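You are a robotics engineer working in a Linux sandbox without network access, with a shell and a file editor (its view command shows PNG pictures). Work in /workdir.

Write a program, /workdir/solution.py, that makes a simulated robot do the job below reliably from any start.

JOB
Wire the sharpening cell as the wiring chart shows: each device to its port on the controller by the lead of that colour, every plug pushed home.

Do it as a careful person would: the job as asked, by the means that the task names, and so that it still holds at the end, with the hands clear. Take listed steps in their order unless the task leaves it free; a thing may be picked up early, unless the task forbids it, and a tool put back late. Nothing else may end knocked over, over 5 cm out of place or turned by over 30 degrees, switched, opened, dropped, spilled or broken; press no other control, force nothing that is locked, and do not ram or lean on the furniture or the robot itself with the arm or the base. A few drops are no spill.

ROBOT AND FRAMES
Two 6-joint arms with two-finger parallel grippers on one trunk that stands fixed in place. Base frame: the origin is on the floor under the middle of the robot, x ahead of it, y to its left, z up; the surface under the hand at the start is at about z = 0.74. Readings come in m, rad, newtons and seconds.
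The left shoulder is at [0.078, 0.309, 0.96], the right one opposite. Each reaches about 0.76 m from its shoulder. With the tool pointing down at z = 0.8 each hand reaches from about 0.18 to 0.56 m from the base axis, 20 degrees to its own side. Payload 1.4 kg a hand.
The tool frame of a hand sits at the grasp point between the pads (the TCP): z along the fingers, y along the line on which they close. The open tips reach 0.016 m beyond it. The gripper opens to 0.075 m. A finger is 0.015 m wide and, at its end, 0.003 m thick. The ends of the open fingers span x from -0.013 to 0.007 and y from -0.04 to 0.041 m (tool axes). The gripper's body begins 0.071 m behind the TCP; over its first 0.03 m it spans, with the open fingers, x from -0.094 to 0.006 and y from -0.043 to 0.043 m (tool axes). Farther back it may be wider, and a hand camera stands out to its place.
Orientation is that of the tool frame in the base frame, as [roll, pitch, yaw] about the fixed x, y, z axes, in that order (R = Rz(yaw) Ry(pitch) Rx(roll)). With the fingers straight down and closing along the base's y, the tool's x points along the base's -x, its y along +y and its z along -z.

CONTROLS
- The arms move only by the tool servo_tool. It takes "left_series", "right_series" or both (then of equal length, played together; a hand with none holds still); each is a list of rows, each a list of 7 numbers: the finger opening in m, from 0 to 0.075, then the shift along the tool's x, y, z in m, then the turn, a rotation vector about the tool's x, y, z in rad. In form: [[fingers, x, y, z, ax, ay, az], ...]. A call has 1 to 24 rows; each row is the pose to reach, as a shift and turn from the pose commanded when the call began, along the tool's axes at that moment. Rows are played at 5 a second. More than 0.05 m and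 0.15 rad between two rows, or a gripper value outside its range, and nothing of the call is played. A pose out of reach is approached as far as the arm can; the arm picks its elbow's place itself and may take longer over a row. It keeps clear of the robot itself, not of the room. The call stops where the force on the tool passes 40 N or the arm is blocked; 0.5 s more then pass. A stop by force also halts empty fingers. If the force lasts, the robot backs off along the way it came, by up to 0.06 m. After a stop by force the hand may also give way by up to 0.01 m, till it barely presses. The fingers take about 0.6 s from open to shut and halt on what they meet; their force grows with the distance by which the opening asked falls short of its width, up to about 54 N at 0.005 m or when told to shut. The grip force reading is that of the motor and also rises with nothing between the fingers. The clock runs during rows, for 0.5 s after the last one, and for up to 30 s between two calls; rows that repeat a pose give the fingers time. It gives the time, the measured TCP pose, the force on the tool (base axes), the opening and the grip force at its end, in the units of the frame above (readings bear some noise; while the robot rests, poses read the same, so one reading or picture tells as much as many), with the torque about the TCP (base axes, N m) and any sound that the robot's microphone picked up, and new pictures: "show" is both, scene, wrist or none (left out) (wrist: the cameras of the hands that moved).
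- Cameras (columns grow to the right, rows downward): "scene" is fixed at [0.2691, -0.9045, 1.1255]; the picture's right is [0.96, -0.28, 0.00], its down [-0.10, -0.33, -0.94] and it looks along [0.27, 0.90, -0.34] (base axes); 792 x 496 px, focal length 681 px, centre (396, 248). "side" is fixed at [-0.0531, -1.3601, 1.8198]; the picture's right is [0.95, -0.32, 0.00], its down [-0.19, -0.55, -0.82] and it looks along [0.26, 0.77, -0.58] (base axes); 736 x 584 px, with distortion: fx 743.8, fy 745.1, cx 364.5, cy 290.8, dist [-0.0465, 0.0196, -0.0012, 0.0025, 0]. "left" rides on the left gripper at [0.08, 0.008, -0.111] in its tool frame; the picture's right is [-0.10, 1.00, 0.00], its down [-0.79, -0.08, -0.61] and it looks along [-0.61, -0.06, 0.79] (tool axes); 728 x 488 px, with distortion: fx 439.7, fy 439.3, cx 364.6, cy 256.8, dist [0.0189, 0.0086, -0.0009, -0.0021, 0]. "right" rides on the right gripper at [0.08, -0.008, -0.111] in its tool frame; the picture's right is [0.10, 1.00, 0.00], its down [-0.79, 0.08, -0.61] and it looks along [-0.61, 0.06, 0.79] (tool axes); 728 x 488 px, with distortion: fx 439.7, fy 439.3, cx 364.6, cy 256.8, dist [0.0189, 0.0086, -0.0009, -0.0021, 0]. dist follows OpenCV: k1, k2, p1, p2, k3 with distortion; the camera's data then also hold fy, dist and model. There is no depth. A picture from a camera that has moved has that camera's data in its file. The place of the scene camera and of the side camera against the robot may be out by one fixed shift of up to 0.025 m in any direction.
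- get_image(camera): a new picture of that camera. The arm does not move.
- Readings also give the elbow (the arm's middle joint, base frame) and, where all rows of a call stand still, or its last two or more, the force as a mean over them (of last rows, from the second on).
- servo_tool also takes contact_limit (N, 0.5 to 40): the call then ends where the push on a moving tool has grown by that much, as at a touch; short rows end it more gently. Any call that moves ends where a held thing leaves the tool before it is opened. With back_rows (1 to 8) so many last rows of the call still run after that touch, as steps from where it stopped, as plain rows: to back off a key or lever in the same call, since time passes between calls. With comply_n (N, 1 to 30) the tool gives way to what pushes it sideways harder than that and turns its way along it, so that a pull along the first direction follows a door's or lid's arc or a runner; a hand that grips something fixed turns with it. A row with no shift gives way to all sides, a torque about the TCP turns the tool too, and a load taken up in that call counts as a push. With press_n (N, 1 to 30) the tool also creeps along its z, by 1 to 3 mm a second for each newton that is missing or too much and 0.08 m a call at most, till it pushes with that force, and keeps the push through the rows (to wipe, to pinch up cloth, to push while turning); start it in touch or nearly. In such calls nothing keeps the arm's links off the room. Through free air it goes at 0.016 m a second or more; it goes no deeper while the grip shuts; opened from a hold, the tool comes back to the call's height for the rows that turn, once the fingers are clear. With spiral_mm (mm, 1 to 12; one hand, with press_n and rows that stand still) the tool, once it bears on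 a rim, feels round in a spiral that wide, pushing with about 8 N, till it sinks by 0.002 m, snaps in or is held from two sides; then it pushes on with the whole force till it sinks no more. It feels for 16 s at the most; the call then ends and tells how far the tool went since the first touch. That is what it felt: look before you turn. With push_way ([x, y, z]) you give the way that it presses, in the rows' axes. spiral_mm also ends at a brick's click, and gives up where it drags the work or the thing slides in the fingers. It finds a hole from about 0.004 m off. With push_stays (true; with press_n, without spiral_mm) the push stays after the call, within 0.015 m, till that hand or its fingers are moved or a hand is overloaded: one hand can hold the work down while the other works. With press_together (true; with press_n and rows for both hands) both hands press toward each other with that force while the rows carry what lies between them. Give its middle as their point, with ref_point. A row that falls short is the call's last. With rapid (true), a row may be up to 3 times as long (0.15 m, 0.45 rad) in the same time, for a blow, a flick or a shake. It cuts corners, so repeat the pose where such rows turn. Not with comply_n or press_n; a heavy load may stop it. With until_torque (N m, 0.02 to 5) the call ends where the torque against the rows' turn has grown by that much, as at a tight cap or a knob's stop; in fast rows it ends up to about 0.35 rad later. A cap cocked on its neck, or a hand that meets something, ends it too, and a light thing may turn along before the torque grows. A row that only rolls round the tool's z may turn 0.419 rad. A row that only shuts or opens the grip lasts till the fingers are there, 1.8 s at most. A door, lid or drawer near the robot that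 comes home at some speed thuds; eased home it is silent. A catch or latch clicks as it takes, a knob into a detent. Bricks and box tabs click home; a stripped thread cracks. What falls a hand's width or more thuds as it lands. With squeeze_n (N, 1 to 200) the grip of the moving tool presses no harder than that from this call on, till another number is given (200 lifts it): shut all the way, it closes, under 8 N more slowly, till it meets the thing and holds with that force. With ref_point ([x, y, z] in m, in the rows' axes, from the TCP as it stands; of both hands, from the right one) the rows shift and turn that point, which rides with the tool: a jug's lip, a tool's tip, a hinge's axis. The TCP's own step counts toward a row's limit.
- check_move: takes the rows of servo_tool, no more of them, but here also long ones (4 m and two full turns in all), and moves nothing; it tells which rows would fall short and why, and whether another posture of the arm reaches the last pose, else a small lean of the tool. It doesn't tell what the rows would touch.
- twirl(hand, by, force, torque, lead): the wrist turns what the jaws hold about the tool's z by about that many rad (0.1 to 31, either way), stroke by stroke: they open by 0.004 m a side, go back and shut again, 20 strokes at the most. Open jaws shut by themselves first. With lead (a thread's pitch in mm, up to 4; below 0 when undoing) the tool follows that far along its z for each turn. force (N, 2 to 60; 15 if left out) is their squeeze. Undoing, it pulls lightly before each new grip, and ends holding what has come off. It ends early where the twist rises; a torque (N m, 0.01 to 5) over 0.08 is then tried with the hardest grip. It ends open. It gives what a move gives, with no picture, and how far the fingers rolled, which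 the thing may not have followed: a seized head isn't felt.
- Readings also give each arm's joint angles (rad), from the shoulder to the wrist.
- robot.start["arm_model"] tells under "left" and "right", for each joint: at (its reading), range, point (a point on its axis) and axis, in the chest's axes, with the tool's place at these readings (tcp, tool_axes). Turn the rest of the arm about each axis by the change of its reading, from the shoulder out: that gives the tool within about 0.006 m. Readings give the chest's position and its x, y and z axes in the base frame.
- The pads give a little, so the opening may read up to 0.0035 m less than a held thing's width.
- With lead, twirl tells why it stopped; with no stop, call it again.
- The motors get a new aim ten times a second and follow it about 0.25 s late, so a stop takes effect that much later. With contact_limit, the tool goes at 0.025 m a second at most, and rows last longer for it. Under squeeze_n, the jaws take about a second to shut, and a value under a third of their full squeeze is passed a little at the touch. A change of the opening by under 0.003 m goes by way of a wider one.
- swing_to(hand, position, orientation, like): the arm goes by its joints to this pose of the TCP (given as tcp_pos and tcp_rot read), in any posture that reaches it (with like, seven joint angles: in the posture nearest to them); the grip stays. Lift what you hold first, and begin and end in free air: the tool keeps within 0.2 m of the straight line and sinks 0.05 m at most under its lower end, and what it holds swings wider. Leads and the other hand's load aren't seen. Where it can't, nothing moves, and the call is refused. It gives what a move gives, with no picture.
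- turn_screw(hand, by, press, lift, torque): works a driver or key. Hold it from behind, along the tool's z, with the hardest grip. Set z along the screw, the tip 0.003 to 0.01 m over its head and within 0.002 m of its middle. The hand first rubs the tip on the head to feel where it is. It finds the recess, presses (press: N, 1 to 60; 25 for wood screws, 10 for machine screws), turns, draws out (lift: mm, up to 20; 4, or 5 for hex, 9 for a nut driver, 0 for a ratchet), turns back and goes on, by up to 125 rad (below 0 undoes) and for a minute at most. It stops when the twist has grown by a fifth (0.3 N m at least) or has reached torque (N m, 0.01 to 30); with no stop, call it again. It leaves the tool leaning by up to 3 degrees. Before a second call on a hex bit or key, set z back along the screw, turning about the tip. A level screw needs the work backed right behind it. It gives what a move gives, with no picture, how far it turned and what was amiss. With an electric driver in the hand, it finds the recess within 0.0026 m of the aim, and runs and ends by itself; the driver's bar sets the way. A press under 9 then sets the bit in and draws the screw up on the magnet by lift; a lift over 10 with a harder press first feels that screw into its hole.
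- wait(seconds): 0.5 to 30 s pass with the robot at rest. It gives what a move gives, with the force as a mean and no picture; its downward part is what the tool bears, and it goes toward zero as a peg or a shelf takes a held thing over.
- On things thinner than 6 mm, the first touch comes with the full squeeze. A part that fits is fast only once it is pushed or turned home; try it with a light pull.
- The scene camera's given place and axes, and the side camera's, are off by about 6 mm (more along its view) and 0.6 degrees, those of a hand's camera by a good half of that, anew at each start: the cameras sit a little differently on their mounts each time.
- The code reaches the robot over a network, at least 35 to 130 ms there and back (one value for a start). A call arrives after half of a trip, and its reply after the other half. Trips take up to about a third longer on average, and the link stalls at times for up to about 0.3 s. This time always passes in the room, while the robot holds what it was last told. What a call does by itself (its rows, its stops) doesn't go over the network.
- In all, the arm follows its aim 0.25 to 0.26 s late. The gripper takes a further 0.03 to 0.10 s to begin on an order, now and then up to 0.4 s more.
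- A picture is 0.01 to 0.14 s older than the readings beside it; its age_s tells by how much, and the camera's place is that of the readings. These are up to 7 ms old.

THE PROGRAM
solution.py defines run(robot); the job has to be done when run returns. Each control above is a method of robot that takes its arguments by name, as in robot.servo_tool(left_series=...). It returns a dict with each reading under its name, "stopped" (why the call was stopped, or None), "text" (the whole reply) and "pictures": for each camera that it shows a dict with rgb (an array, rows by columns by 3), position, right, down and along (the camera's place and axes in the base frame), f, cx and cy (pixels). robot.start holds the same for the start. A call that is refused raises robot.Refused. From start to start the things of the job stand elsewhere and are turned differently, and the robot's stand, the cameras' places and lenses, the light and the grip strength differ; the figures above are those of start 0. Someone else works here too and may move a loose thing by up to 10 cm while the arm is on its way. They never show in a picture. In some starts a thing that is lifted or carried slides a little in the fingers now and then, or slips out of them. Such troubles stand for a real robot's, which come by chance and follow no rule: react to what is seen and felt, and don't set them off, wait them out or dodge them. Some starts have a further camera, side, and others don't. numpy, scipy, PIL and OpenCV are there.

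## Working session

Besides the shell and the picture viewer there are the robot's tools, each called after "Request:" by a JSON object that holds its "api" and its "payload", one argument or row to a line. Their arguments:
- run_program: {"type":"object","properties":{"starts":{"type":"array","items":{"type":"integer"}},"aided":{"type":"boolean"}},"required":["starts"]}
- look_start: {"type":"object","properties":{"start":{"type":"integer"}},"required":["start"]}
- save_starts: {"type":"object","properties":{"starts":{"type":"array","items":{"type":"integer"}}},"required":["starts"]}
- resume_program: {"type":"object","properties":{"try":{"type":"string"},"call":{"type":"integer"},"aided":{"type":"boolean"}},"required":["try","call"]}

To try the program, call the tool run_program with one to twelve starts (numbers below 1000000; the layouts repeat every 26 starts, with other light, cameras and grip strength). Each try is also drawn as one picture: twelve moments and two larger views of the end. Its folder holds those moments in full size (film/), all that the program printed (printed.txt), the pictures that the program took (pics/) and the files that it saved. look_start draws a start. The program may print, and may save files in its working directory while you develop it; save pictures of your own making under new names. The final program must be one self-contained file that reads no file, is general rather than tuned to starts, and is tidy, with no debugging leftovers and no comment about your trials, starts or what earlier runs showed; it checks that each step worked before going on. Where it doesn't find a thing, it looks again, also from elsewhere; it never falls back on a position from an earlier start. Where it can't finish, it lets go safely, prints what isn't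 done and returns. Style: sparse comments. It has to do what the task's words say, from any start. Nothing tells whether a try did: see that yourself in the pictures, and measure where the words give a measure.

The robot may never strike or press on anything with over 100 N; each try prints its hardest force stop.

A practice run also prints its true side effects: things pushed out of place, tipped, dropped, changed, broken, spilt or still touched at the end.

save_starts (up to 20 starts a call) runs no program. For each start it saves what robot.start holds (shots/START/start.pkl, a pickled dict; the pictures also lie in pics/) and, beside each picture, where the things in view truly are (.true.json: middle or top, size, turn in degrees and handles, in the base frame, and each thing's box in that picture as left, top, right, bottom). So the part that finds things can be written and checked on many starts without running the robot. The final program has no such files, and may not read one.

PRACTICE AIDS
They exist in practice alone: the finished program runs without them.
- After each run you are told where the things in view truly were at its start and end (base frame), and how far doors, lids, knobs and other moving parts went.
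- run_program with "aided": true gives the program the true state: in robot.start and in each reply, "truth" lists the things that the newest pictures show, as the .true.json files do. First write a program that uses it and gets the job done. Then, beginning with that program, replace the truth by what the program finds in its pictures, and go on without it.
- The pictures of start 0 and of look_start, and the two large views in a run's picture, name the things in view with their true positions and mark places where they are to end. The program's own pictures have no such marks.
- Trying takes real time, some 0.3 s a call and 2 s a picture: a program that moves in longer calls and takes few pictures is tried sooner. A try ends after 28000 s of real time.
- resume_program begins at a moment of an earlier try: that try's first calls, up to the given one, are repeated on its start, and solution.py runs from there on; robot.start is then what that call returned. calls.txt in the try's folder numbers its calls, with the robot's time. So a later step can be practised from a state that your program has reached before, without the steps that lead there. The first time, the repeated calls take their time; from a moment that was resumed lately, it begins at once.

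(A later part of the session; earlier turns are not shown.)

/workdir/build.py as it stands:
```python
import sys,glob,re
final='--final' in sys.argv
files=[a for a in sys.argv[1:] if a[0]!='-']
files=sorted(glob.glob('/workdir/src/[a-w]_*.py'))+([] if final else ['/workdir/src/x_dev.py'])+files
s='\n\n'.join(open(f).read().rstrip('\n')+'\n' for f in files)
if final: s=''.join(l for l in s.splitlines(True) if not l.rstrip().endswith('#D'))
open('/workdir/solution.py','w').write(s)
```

View /workdir/tmp/m.png

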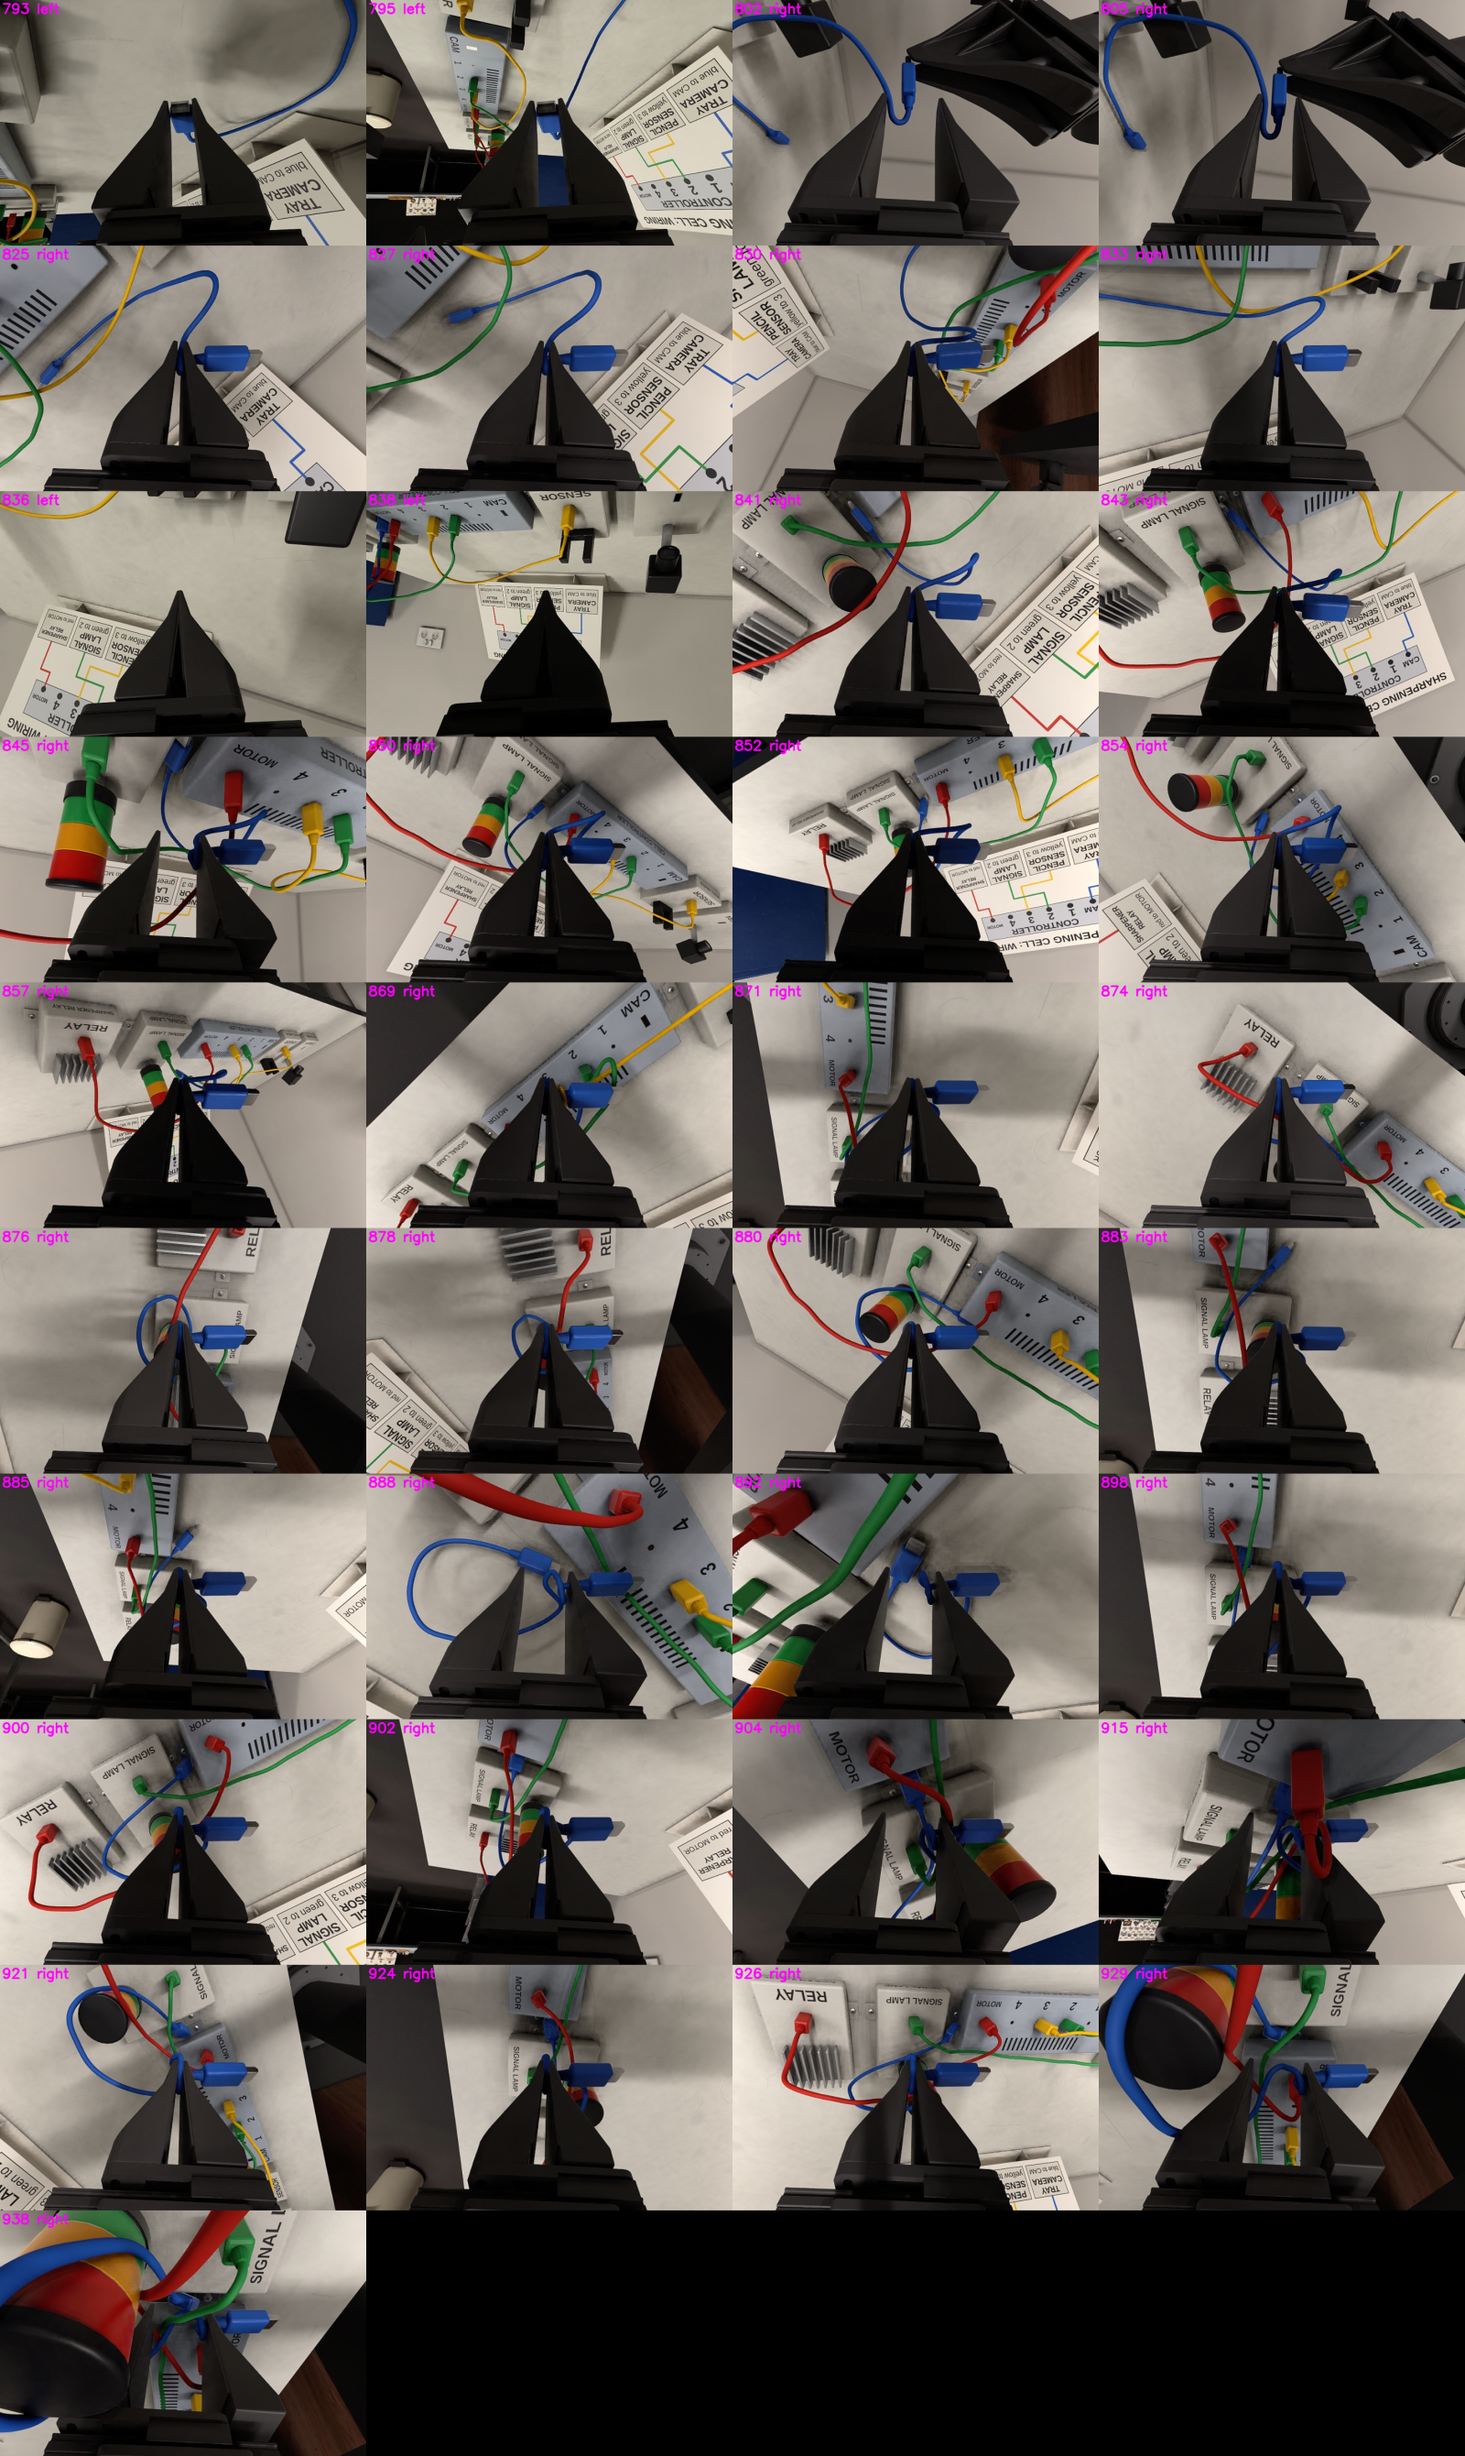

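```bash
cd /workdir && python3 build.py && wc -l src/*.py solution.py
```

```text
   162 src/a_kin.py
   257 src/b_vision.py
   195 src/c_calib.py
   101 src/d_room.py
   289 src/e_arm.py
   248 src/f_plan.py
   218 src/g_find.py
   303 src/h_hands.py
   276 src/i_job.py
    86 src/x_dev.py
  2152 solution.py
  4287 total
```

```bash
cd /workdir && cat src/a_kin.py src/e_arm.py
```

```text
from collections import namedtuple
from functools import lru_cache
from itertools import combinations, permutations, product

import cv2
import numpy as np
from scipy.ndimage import map_coordinates
from scipy.spatial import cKDTree
from scipy.spatial.transform import Rotation as Rot

JOINTS = [0, 1, 3, 4, 5, 6]
DOWN = np.diag([-1.0, 1.0, -1.0])
EX, EY, EZ = np.eye(3)
DEG = np.pi / 180


def norm(v):
    return float(np.linalg.norm(v))


def unit(v):
    return np.asarray(v, float) / (norm(v) + 1e-12)


def rot(w):
    return cv2.Rodrigues(np.asarray(w, float).reshape(3))[0]


def rotvec(R):
    return Rot.from_matrix(R).as_rotvec()


def turns(axis, angles):
    angles = np.asarray(angles, float)
    return Rot.from_rotvec(np.outer(angles.ravel(), axis)).as_matrix().reshape(angles.shape + (3, 3))


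def frame(R, p):
    R, p = np.asarray(R), np.asarray(p)
    T = np.zeros(np.broadcast_shapes(R.shape[:-2], p.shape[:-1]) + (4, 4))
    T[..., :3, :3], T[..., :3, 3], T[..., 3, 3] = R, p, 1
    return T


def shifted(T, d):
    return frame(T[..., :3, :3], T[..., :3, 3] + d)


def backed(T, distance):
    return shifted(T, -distance * T[..., :3, 2])


def inv(T):
    R = np.swapaxes(T[..., :3, :3], -1, -2)
    return frame(R, -(R @ T[..., :3, 3:])[..., 0])


def apply(T, p):
    p = np.asarray(p, float)
    return p @ np.swapaxes(T[..., :3, :3], -1, -2) + (T[..., None, :3, 3] if p.ndim > 1 else T[..., :3, 3])


def cheapest(options):
    return min(options, key=lambda option: option[0])


def squared(M):
    u, _, vt = np.linalg.svd(M)
    return u @ vt


def between(A, B, s):
    R = rot(s * rotvec(B[:3, :3] @ A[:3, :3].T)) @ A[:3, :3]
    return frame(R, A[:3, 3] + s * (B[:3, 3] - A[:3, 3]))


def apart(A, B):
    return norm(A[:3, 3] - B[:3, 3]), norm(rotvec(A[:3, :3] @ B[:3, :3].T))


def attitude(yaw=0.0, lean=0.0, side=0.0):
    """Fingers down, leaned away from the camera's side, then sideways, then turned about the vertical."""
    return turns(EZ, yaw) @ turns(EX, side) @ turns(-EY, lean) @ DOWN


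class Chain:
    """Kinematics of one arm in the base frame."""

    def __init__(self, model, chest):
        self.q0 = np.array(model['at'])[JOINTS]
        self.lo, self.hi = np.array(model['range'])[JOINTS].T
        self.point = np.array(model['point'])[JOINTS] + chest
        self.axis = np.array([unit(a) for a in np.array(model['axis'])[JOINTS]])
        self.T0 = frame(squared(np.array(model['tool_axes']).T), np.array(model['tcp']) + chest)
        self.square = np.array([0, 0, 1, 1, 1, 0]) * np.pi / 2
        T, p, a = self.links(self.square)
        self.signs = np.sign([a[0, 2], a[4, 0], a[5, 2]])
        self.foot = p[0, :2]
        wrist = np.array([p[5, 0], p[5, 1], p[4, 2]])
        self.wrist = apply(inv(T), wrist)
        self.drop = p[3, 2] - p[4, 2]
        self.shoulder = np.array([p[1, 0] - p[0, 0], p[1, 2]])
        self.upper, self.fore = norm(p[2] - p[1]), norm(p[3] - p[2])
        self.crook = np.arctan2(p[3, 0] - p[2, 0], p[3, 2] - p[2, 2])
        self.lo[2] = max(self.lo[2], np.pi / 2 - self.crook + 0.42)

    def links(self, q):
        R, p = np.eye(3), np.zeros(3)
        points, axes = np.zeros((6, 3)), np.zeros((6, 3))
        for i in range(6):
            points[i], axes[i] = R @ self.point[i] + p, R @ self.axis[i]
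            R = R @ rot(self.axis[i] * (q[i] - self.q0[i]))
            p = points[i] - R @ self.point[i]
        return frame(R, p) @ self.T0, points, axes

    def fk(self, q):
        return self.links(q)[0]

    def jacobian(self, q):
        T, points, axes = self.links(q)
        return T, np.vstack([np.cross(axes, T[:3, 3] - points).T, axes.T])

    def ik(self, T):
        """Elbow-up joint angles for one pose or many, limits unchecked; NaN beyond the arm's length."""
        w = apply(T, self.wrist)
        dx, dy = w[..., 0] - self.foot[0], w[..., 1] - self.foot[1]
        yaw = np.arctan2(dy, dx)
        M = turns(-EZ, yaw) @ T[..., :3, :3] @ DOWN
        pitch, side = np.arctan2(M[..., 0, 2], M[..., 2, 2]), np.arcsin(np.clip(-M[..., 1, 2], -1, 1))
        roll = np.arctan2(M[..., 1, 0], M[..., 1, 1])
        r = np.hypot(dx, dy) + self.drop * np.sin(pitch) - self.shoulder[0]
        z = w[..., 2] + self.drop * np.cos(pitch) - self.shoulder[1]
        c = (r * r + z * z - self.upper ** 2 - self.fore ** 2) / (2 * self.upper * self.fore)
        bend = np.arccos(np.where(np.abs(c) < 0.975, c, np.nan))
        lift = np.arctan2(r, z) - np.arctan2(self.fore * np.sin(bend), self.upper + self.fore * c)
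        elbow = bend - self.crook
        s = self.signs
        return self.square + np.stack([s[0] * yaw, lift, elbow, pitch - lift - elbow, s[1] * side, s[2] * roll], -1)

    def skeleton(self, q):
        """For many postures: the tool's pose, and the places of the elbow and the two wrist joints."""
        yaw, lift, elbow, pitch, side, roll = (q - self.square).T
        yaw, side, roll, pitch = yaw * self.signs[0], side * self.signs[1], roll * self.signs[2], pitch + lift + elbow
        angles = np.c_[lift, lift + elbow + self.crook, pitch]
        lengths = [self.upper, self.fore, -self.drop]
        r = self.shoulder[0] + np.cumsum(np.sin(angles) * lengths, 1)
        z = self.shoulder[1] + np.cumsum(np.cos(angles) * lengths, 1)
        points = np.stack([self.foot[0] + r * np.cos(yaw)[:, None], self.foot[1] + r * np.sin(yaw)[:, None], z], -1)
        R = turns(EZ, yaw) @ turns(EY, pitch) @ turns(EX, side) @ turns(EZ, roll) @ DOWN
        return frame(R, points[:, 2] - R @ self.wrist), points

    def margin(self, q):
        return np.nan_to_num(np.minimum(q - self.lo, self.hi - q).min(-1), nan=-1.0)

    def weight_torque(self, q):
        T, p, a = self.links(q)
        parts = [(1.3, (p[1] + p[2]) / 2, 1), (1.0, (p[2] + p[3]) / 2, 2), (1.2, apply(T, [-0.044, 0, -0.15]), 5)]
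        tau = np.zeros(6)
        for mass, centre, last in parts:
            d = centre - p[:last + 1]
            tau[:last + 1] += 9.8 * mass * (d[:, 0] * a[:last + 1, 1] - d[:, 1] * a[:last + 1, 0])
        return tau
OPEN = 0.075
TAIL, LEASH = np.array([0, 0, -0.05]), 0.26
# How far a joint's aim must lead it before it moves, backward and forward: unloaded, and per N m of load.
FRICTION = np.array([[-9.5, -7.5, -9.0, -9.5, -11.0, -11.0], [9.0, 5.8, 5.0, 8.0, 11.0, 10.5]]) / 1000
LOAD_FRICTION = np.array([[0, -2.4, -1.6, -12.0, -45.0, 0], [0, 1.7, 1.8, 8.5, 42.0, 0]]) / 1000
PLAY = np.array([0.003, 0, 0, 0, 0, 0])
JITTER = np.array([0.0015, 0.0028, 0.0038, 0.003, 0.0022, 0.0022])
SUBSETS = np.array([[k >> j & 1 for j in range(6)] for k in range(1, 64)])
STIFFNESS = np.array([80.0, 80, 80, 10, 10, 10])


class Setback(Exception):
    """A step did not work out; the job may try again."""


class Awkward(Setback):
    """A plug cannot be picked up as it lies."""


TROUBLE = (Setback, ArithmeticError, LookupError, ValueError, cv2.error)


class Arm:
    """One arm, driven through its joints' friction. Poses are true ones, by the calibration."""

    def __init__(self, robot, hand, chain, room):
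        self.robot, self.hand, self.chain, self.room, self.cal = robot, hand, chain, room, room.cal
        self.other = self.plug = None
        self.side = 1 if hand == 'left' else -1
        self.q, self.motors, self.way = chain.q0.copy(), chain.q0.copy(), np.zeros(6)
        self.aim, self.aim_q = chain.fk(chain.q0), chain.q0.copy()
        self.grit = np.ones((2, 6))
        self.opening, self.snapped = OPEN, False
        self.read(robot.start)

    def read(self, reply):
        hand = self.hand
        q = np.array(reply[hand + '_joint angles'])[JOINTS]
        T, J = self.chain.jacobian(q)
        R = Rot.from_euler('xyz', reply[hand + '_tcp_rot']).as_matrix()
        trust = np.array([1 / 0.00015] * 3 + [1 / 0.001] * 3)
        e = np.r_[reply[hand + '_tcp_pos'] - T[:3, 3], rotvec(R @ T[:3, :3].T)] * trust
        J = J * trust[:, None]
        q = q + np.linalg.solve(J.T @ J + np.eye(6) / 0.0008 ** 2, J.T @ e)
        # Which side of its play each joint lies on: the one that it is pulled to, or else as far as it has crossed.
        lag = self.aim_q - q
        self.way = np.where(np.abs(lag) > 0.006, np.sign(lag), np.clip(self.way + (q - self.motors) / 0.003, -1, 1))
        self.motors, self.q, self.reply = q, q - PLAY * self.way, reply
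        self.gap, self.force = reply[hand + '_finger_gap'], np.array(reply[hand + '_wrist_force'])
        self.snapped |= 'snap' in str(reply.get('heard'))

    @property
    def T(self):
        return self.cal.tool(self.hand, self.q, self.way)

    def joints(self, T, margin=0.03):
        q = self.cal.joints(self.hand, T)
        return q if self.chain.margin(q) > margin else None

    def postures(self, T):
        return self.chain.ik(inv(self.cal.foot(self.hand)) @ T) - self.cal.x[self.hand][:6]

    def lumps(self, q):
        """For many postures: the tool's pose, and spheres round the hand and the forearm."""
        T, points = self.chain.skeleton(q + self.cal.x[self.hand][:6])
        foot = self.cal.foot(self.hand)
        T, points = foot @ T, apply(foot, points)
        forearm = points[:, :1] + np.linspace(0, 1, 4)[:, None] * (points[:, 1:2] - points[:, :1])
        return T, np.concatenate([placed(T, hand_lumps(self.side)), np.insert(forearm, 3, 0.05, axis=2)], 1)

    def admitted(self, q):
        """For many postures: whether the robot lets the camera come that near to its stand."""
        camera = apply(self.chain.skeleton(q)[0], hand_lumps(self.side)[-1, :3])
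        return (camera[:, 0] > 0.195) | (camera[:, 2] > 0.88) | (np.abs(camera[:, 1]) > 0.46)

    def bent(self, q, points, force):
        """For many postures: the aims with which a point of the tool bears down with a force."""
        heights = [(self.chain.skeleton(q + 0.001 * d)[0] @ np.insert(points, 3, 1, axis=1)[..., None])[:, 2, 0]
                   for d in np.eye(7, 6)]
        return q - (heights[:6] - heights[6]).T / 0.001 * force / STIFFNESS

    def clearance(self, q, alone=False):
        T, lumps = self.lumps(q)
        parts = np.concatenate([placed(T, hand_balls(self.side, round(self.opening, 3))[::3]), lumps[:, 3:]], 1)
        if self.plug is not None:
            parts = np.concatenate([parts, placed(T @ self.plug, np.array([[0, 0, 0.02, 0.012]]))], 1)
        room = np.minimum(self.room.clearance(parts), parts[..., 2] - parts[..., 3] - TABLE).min(1)
        other = 1.0 if alone else gaps(lumps, self.other.lumps(self.other.q[None])[1]).min((1, 2))
        return np.minimum(np.minimum(room, other), np.where(self.admitted(q), 1.0, -0.01))

    def slide(self, q, shift):
        """Postures that lead from q along a straight shift, the hand leaning where the joints need it."""
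        path, count = [q], int(np.ceil(norm(shift) / 0.02))
        for _ in range(count):
            J = self.chain.jacobian(path[-1])[1] * np.array([1, 1, 1, 0.06, 0.06, 0.06])[:, None]
            free = np.ones(6, bool)
            for _ in range(3):
                step = np.linalg.solve((J * free).T @ (J * free) + 3e-5 * np.eye(6), shift / count @ (J * free)[:3])
                free &= ~((path[-1] + step < self.chain.lo + 0.04) & (step < 0)
                          | (path[-1] + step > self.chain.hi - 0.04) & (step > 0))
            path.append(path[-1] + step * free)
        return path

    def column(self, q, level):
        rise = level - self.cal.tool(self.hand, q)[2, 3]
        return self.slide(q, rise * EZ) if rise > 0.005 else [q]

    def span(self, T):
        """For many poses of the tool: how far the held plug's cable has to reach to its other, seated end."""
        if self.plug is None or self.room.anchor is None:
            return np.zeros(T.shape[:-2])
        return np.linalg.norm(apply(T @ self.plug, TAIL) - self.room.anchor, axis=-1)

    def route(self, start, goal):
        """Two postures by way of which the arm gets from start to goal without touching anything."""
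        rng = np.random.default_rng(0)
        ends = np.array([start, goal])
        need = min(0.025, self.clearance(ends).min() - 0.002)
        leash = max(LEASH, self.span(self.lumps(ends)[0]).max() + 0.005)
        share = np.linspace(0, 1, 9)[:-1, None]
        options = []
        for spread, count in ((0, 1), (0.1, 80), (0.2, 120), (0.35, 200), (0.6, 300)):
            vias = start + np.outer([1 / 3, 2 / 3], goal - start) + spread * rng.normal(size=(count, 2, 6))
            vias = np.clip(vias, self.chain.lo + 0.04, self.chain.hi - 0.04)
            stops = np.insert(vias, [0, 2], ends, axis=1)
            paths = (stops[:, :-1, None] + share * np.diff(stops, axis=1)[:, :, None]).reshape(-1, 6)
            poses = self.lumps(paths)[0].reshape(count, -1, 4, 4)
            places, pull = poses[..., :3, 3], np.maximum(self.span(poses).max(1) - leash, 0)
            cost = (np.linalg.norm(np.diff(places, axis=1), axis=2).sum(1) + 30 * pull
                    + 0.05 * np.linalg.norm(np.diff(stops, axis=1), axis=2).sum(1))
            cost[self.clearance(paths).reshape(count, -1).min(1) < need] = np.inf
            cost[places[..., 2].min(1) < places[0, [0, -1], 2].min() - 0.03] = np.inf
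            best = cost.argmin()
            if np.isfinite(cost[best]):
                options.append((cost[best], list(vias[best])))
                if pull[best] < 0.003:
                    break
        if not options:
            raise Setback('the %s arm finds no free way' % self.hand)
        return cheapest(options)[1]

    def travel(self, goal, pace=0.035, short_by=(0, 0, 0), level=CRUISE):
        """Goes up, over and down to a pose, or to one that is shifted from it."""
        q = self.joints(goal, 0.0)
        if q is None:
            raise Setback('the %s arm cannot reach a pose' % self.hand)
        up, down = self.column(self.q, level), self.column(self.slide(q, np.array(short_by))[-1], level)[::-1]
        if self.follow(up[1:] + self.route(up[-1], down[0]) + down, pace):
            raise Setback('the %s arm was stopped on its way' % self.hand)

    def play(self, aims, **options):
        """Plays joint aims as rows; returns why the robot stopped, or None."""
        for first in range(0, len(aims), 16):
            poses = [self.chain.fk(q) for q in aims[first:first + 16]]
            rows = [[self.opening, *D[:3, 3], *rotvec(D[:3, :3])] for D in (inv(self.aim) @ T for T in poses)]
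            try:
                reply = self.robot.servo_tool(**{self.hand + '_series': np.array(rows).tolist()}, **options)
            except self.robot.Refused:
                self.rest()
                return 'refused'
            self.aim, self.aim_q = poses[-1], aims[first + len(poses) - 1]
            self.read(reply)
            self.other.read(reply)
            if reply['stopped'] and 'commanded pose is now the measured' in reply['text']:
                self.aim, self.aim_q = self.chain.fk(self.motors), self.motors
                return reply['stopped']
            if reply['stopped'] or any('out of reach' in key for key in reply):
                self.rest()
                return reply['stopped'] or 'out of reach'
        return None

    def rest(self):
        """Makes the commanded pose a known one again after rows that fell short."""
        for shift in (0.0, 0.005, 0.015, 0.03):
            self.aim_q = self.slide(self.q, np.array([shift, 0, shift]))[-1].copy()
            self.aim = self.chain.fk(self.aim_q)
            try:
                return self.read(self.robot.swing_to(
                    hand=self.hand, position=self.aim[:3, 3].tolist(), like=list(self.reply[self.hand + '_joint angles']),
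                    orientation=Rot.from_matrix(self.aim[:3, :3]).as_euler('xyz').tolist()))
            except self.robot.Refused:
                continue
        self.aim, self.aim_q = self.chain.fk(self.motors), self.motors

    def steps(self, start, end, pace):
        """Joint values from start to end, so close that no row passes the pace (m) or the turning limit."""
        count = 1
        while True:
            qs = [start + (end - start) * k / count for k in range(count + 1)]
            poses = [self.chain.fk(q) for q in qs]
            worst = max(max(d / pace, a / min(0.13, 6 * pace)) for d, a in map(apart, poses, poses[1:]))
            if worst <= 1:
                return qs[1:]
            count = max(count + 1, int(np.ceil(count * worst)))

    def slack(self, q):
        return (FRICTION + LOAD_FRICTION * np.abs(self.chain.weight_torque(q))) * self.grit

    def lead(self, q, step):
        """How far the aims must lie beyond q + step for the joints to make that step."""
        back, forth = self.slack(q)
        return np.where(step > 0, forth, -back) * np.tanh(step / (0.7 * JITTER))

    def learn_friction(self, before, step):
        lag, moved = self.aim_q - self.q, (self.q - before) * np.sign(step)
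        for side, edge in enumerate(self.slack(self.q)):
            telling = (step * edge > 0) & ((moved > 0.003) | (lag / edge > 1))
            self.grit[side] = np.clip(self.grit[side] * np.where(telling, 0.5 + 0.5 * lag / edge, 1), 0.5, 1.6)

    def follow(self, path, pace=0.03, **options):
        """Goes through motor angles, leading each joint by its friction."""
        aims, last, aim = [], self.q, self.aim_q
        self.grit += (1 - self.grit) * min(0.2 + 2 * norm(path[-1] - last), 0.8)
        for goal in path:
            step = goal - last
            for q in self.steps(last, goal, pace):
                ahead = np.clip(q + self.lead(q, step), self.chain.lo + 0.002, self.chain.hi - 0.002)
                aims += self.steps(aim, ahead, 0.045)
                last, aim = q, aims[-1]
        before = self.q
        stopped = self.play(aims + [aim], **options)
        if not stopped:
            self.learn_friction(before, step * (np.abs(step) > 0.004))
        return stopped

    def move(self, goal, pace=0.03, within=None):
        """Goes straight to a pose."""
        start = self.T
        d, a = apart(start, goal)
        count = int(np.ceil(max(d / 0.025, a / 0.2, 1)))
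        path = [self.joints(between(start, goal, k / count), 0.0) for k in range(1, count + 1)]
        if path[-1] is None:
            raise Setback('the %s arm cannot reach a pose' % self.hand)
        if self.follow([q for q in path if q is not None], pace) or within and self.settle(goal, within):
            raise Setback('the %s arm was stopped on its way' % self.hand)

    def withdraw(self, back, rise=0.0, pace=0.012):
        self.follow(self.slide(self.q, rise * EZ - back * self.T[:3, 2])[1:], pace)

    def settle(self, goal, within, point=(0, 0, 0.01), tries=7):
        """Nudges the joints until a point of the tool is where the goal pose has it, within so much along each axis."""
        scale = 1 / np.r_[within * np.ones(3), [0.04] * 3]
        for _ in range(tries):
            T = self.T
            e = np.r_[apply(goal, point) - apply(T, point), rotvec(goal[:3, :3] @ T[:3, :3].T)] * scale
            if VERBOSE[0]: say('  settle', e / scale * 1e3, 'lag', (self.aim_q - self.q) * 1e3)  #D
            if norm(e) < 1:
                break
            _, p, a = self.chain.links(self.q)
            J = np.vstack([np.cross(a, apply(T, point) - p).T, a.T]) * scale[:, None] * SUBSETS[:, None]
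            Jt = np.swapaxes(J, 1, 2)
            steps = np.linalg.solve(Jt @ J + np.eye(6) * 30, (Jt @ e)[..., None])
            jitter = np.minimum(JITTER, 0.6 * np.abs(steps[..., 0]) + 0.3 * JITTER)
            expected = ((J @ steps)[..., 0] - e) ** 2 + ((J * jitter[:, None]) ** 2).sum(2)
            step = 0.9 * steps[expected.sum(1).argmin(), :, 0]
            before, slack = self.q, self.slack(self.q)
            aim = before + np.where(step != 0, step + self.lead(before, step), np.clip(self.aim_q - before, *0.6 * slack))
            stopped = self.play(self.steps(self.aim_q, aim, 0.045) + [aim])
            if stopped:
                return stopped
            self.learn_friction(before, step)
        return None

    def press(self, force, point, ahead=0.002):
        """Bears straight down with a point of the tool."""
        T, p, a = self.chain.links(self.q)
        J = np.vstack([np.cross(a, apply(T, point) - p).T, a.T])
        step = np.linalg.solve(J, [0, 0, -ahead, 0, 0, 0])
        aim = self.q + step + self.lead(self.q, step) - J[2] * force / STIFFNESS
        return self.play(self.steps(self.aim_q, aim, 0.018) + [aim])

    def relax(self):
        for share in (0.5, 0.0):
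            self.play(self.steps(self.aim_q, self.q + share * (self.aim_q - self.q), 0.018))

    def grip(self, opening, rows=2, **options):
        self.opening = opening
        return self.play([self.aim_q] * rows, **options)

    def look(self):
        view = View(self.robot.get_image(camera=self.hand)['pictures'][self.hand])
        view.hand, view.q, view.way = self.hand, self.q.copy(), self.way.copy()
        self.cal.locate(view)
        view.hands = placed(inv(view.T), np.vstack([
            placed(arm.T, hand_balls(arm.side, round(arm.gap + 0.001, 4), True) + [0, 0, 0, margin])
            for arm, margin in ((self, 0.0007), (self.other, 0.003))]))
        view.blocks = self.room.blocks(plugs=False)
        view.call = CALLS[0]  #D
        return view
```

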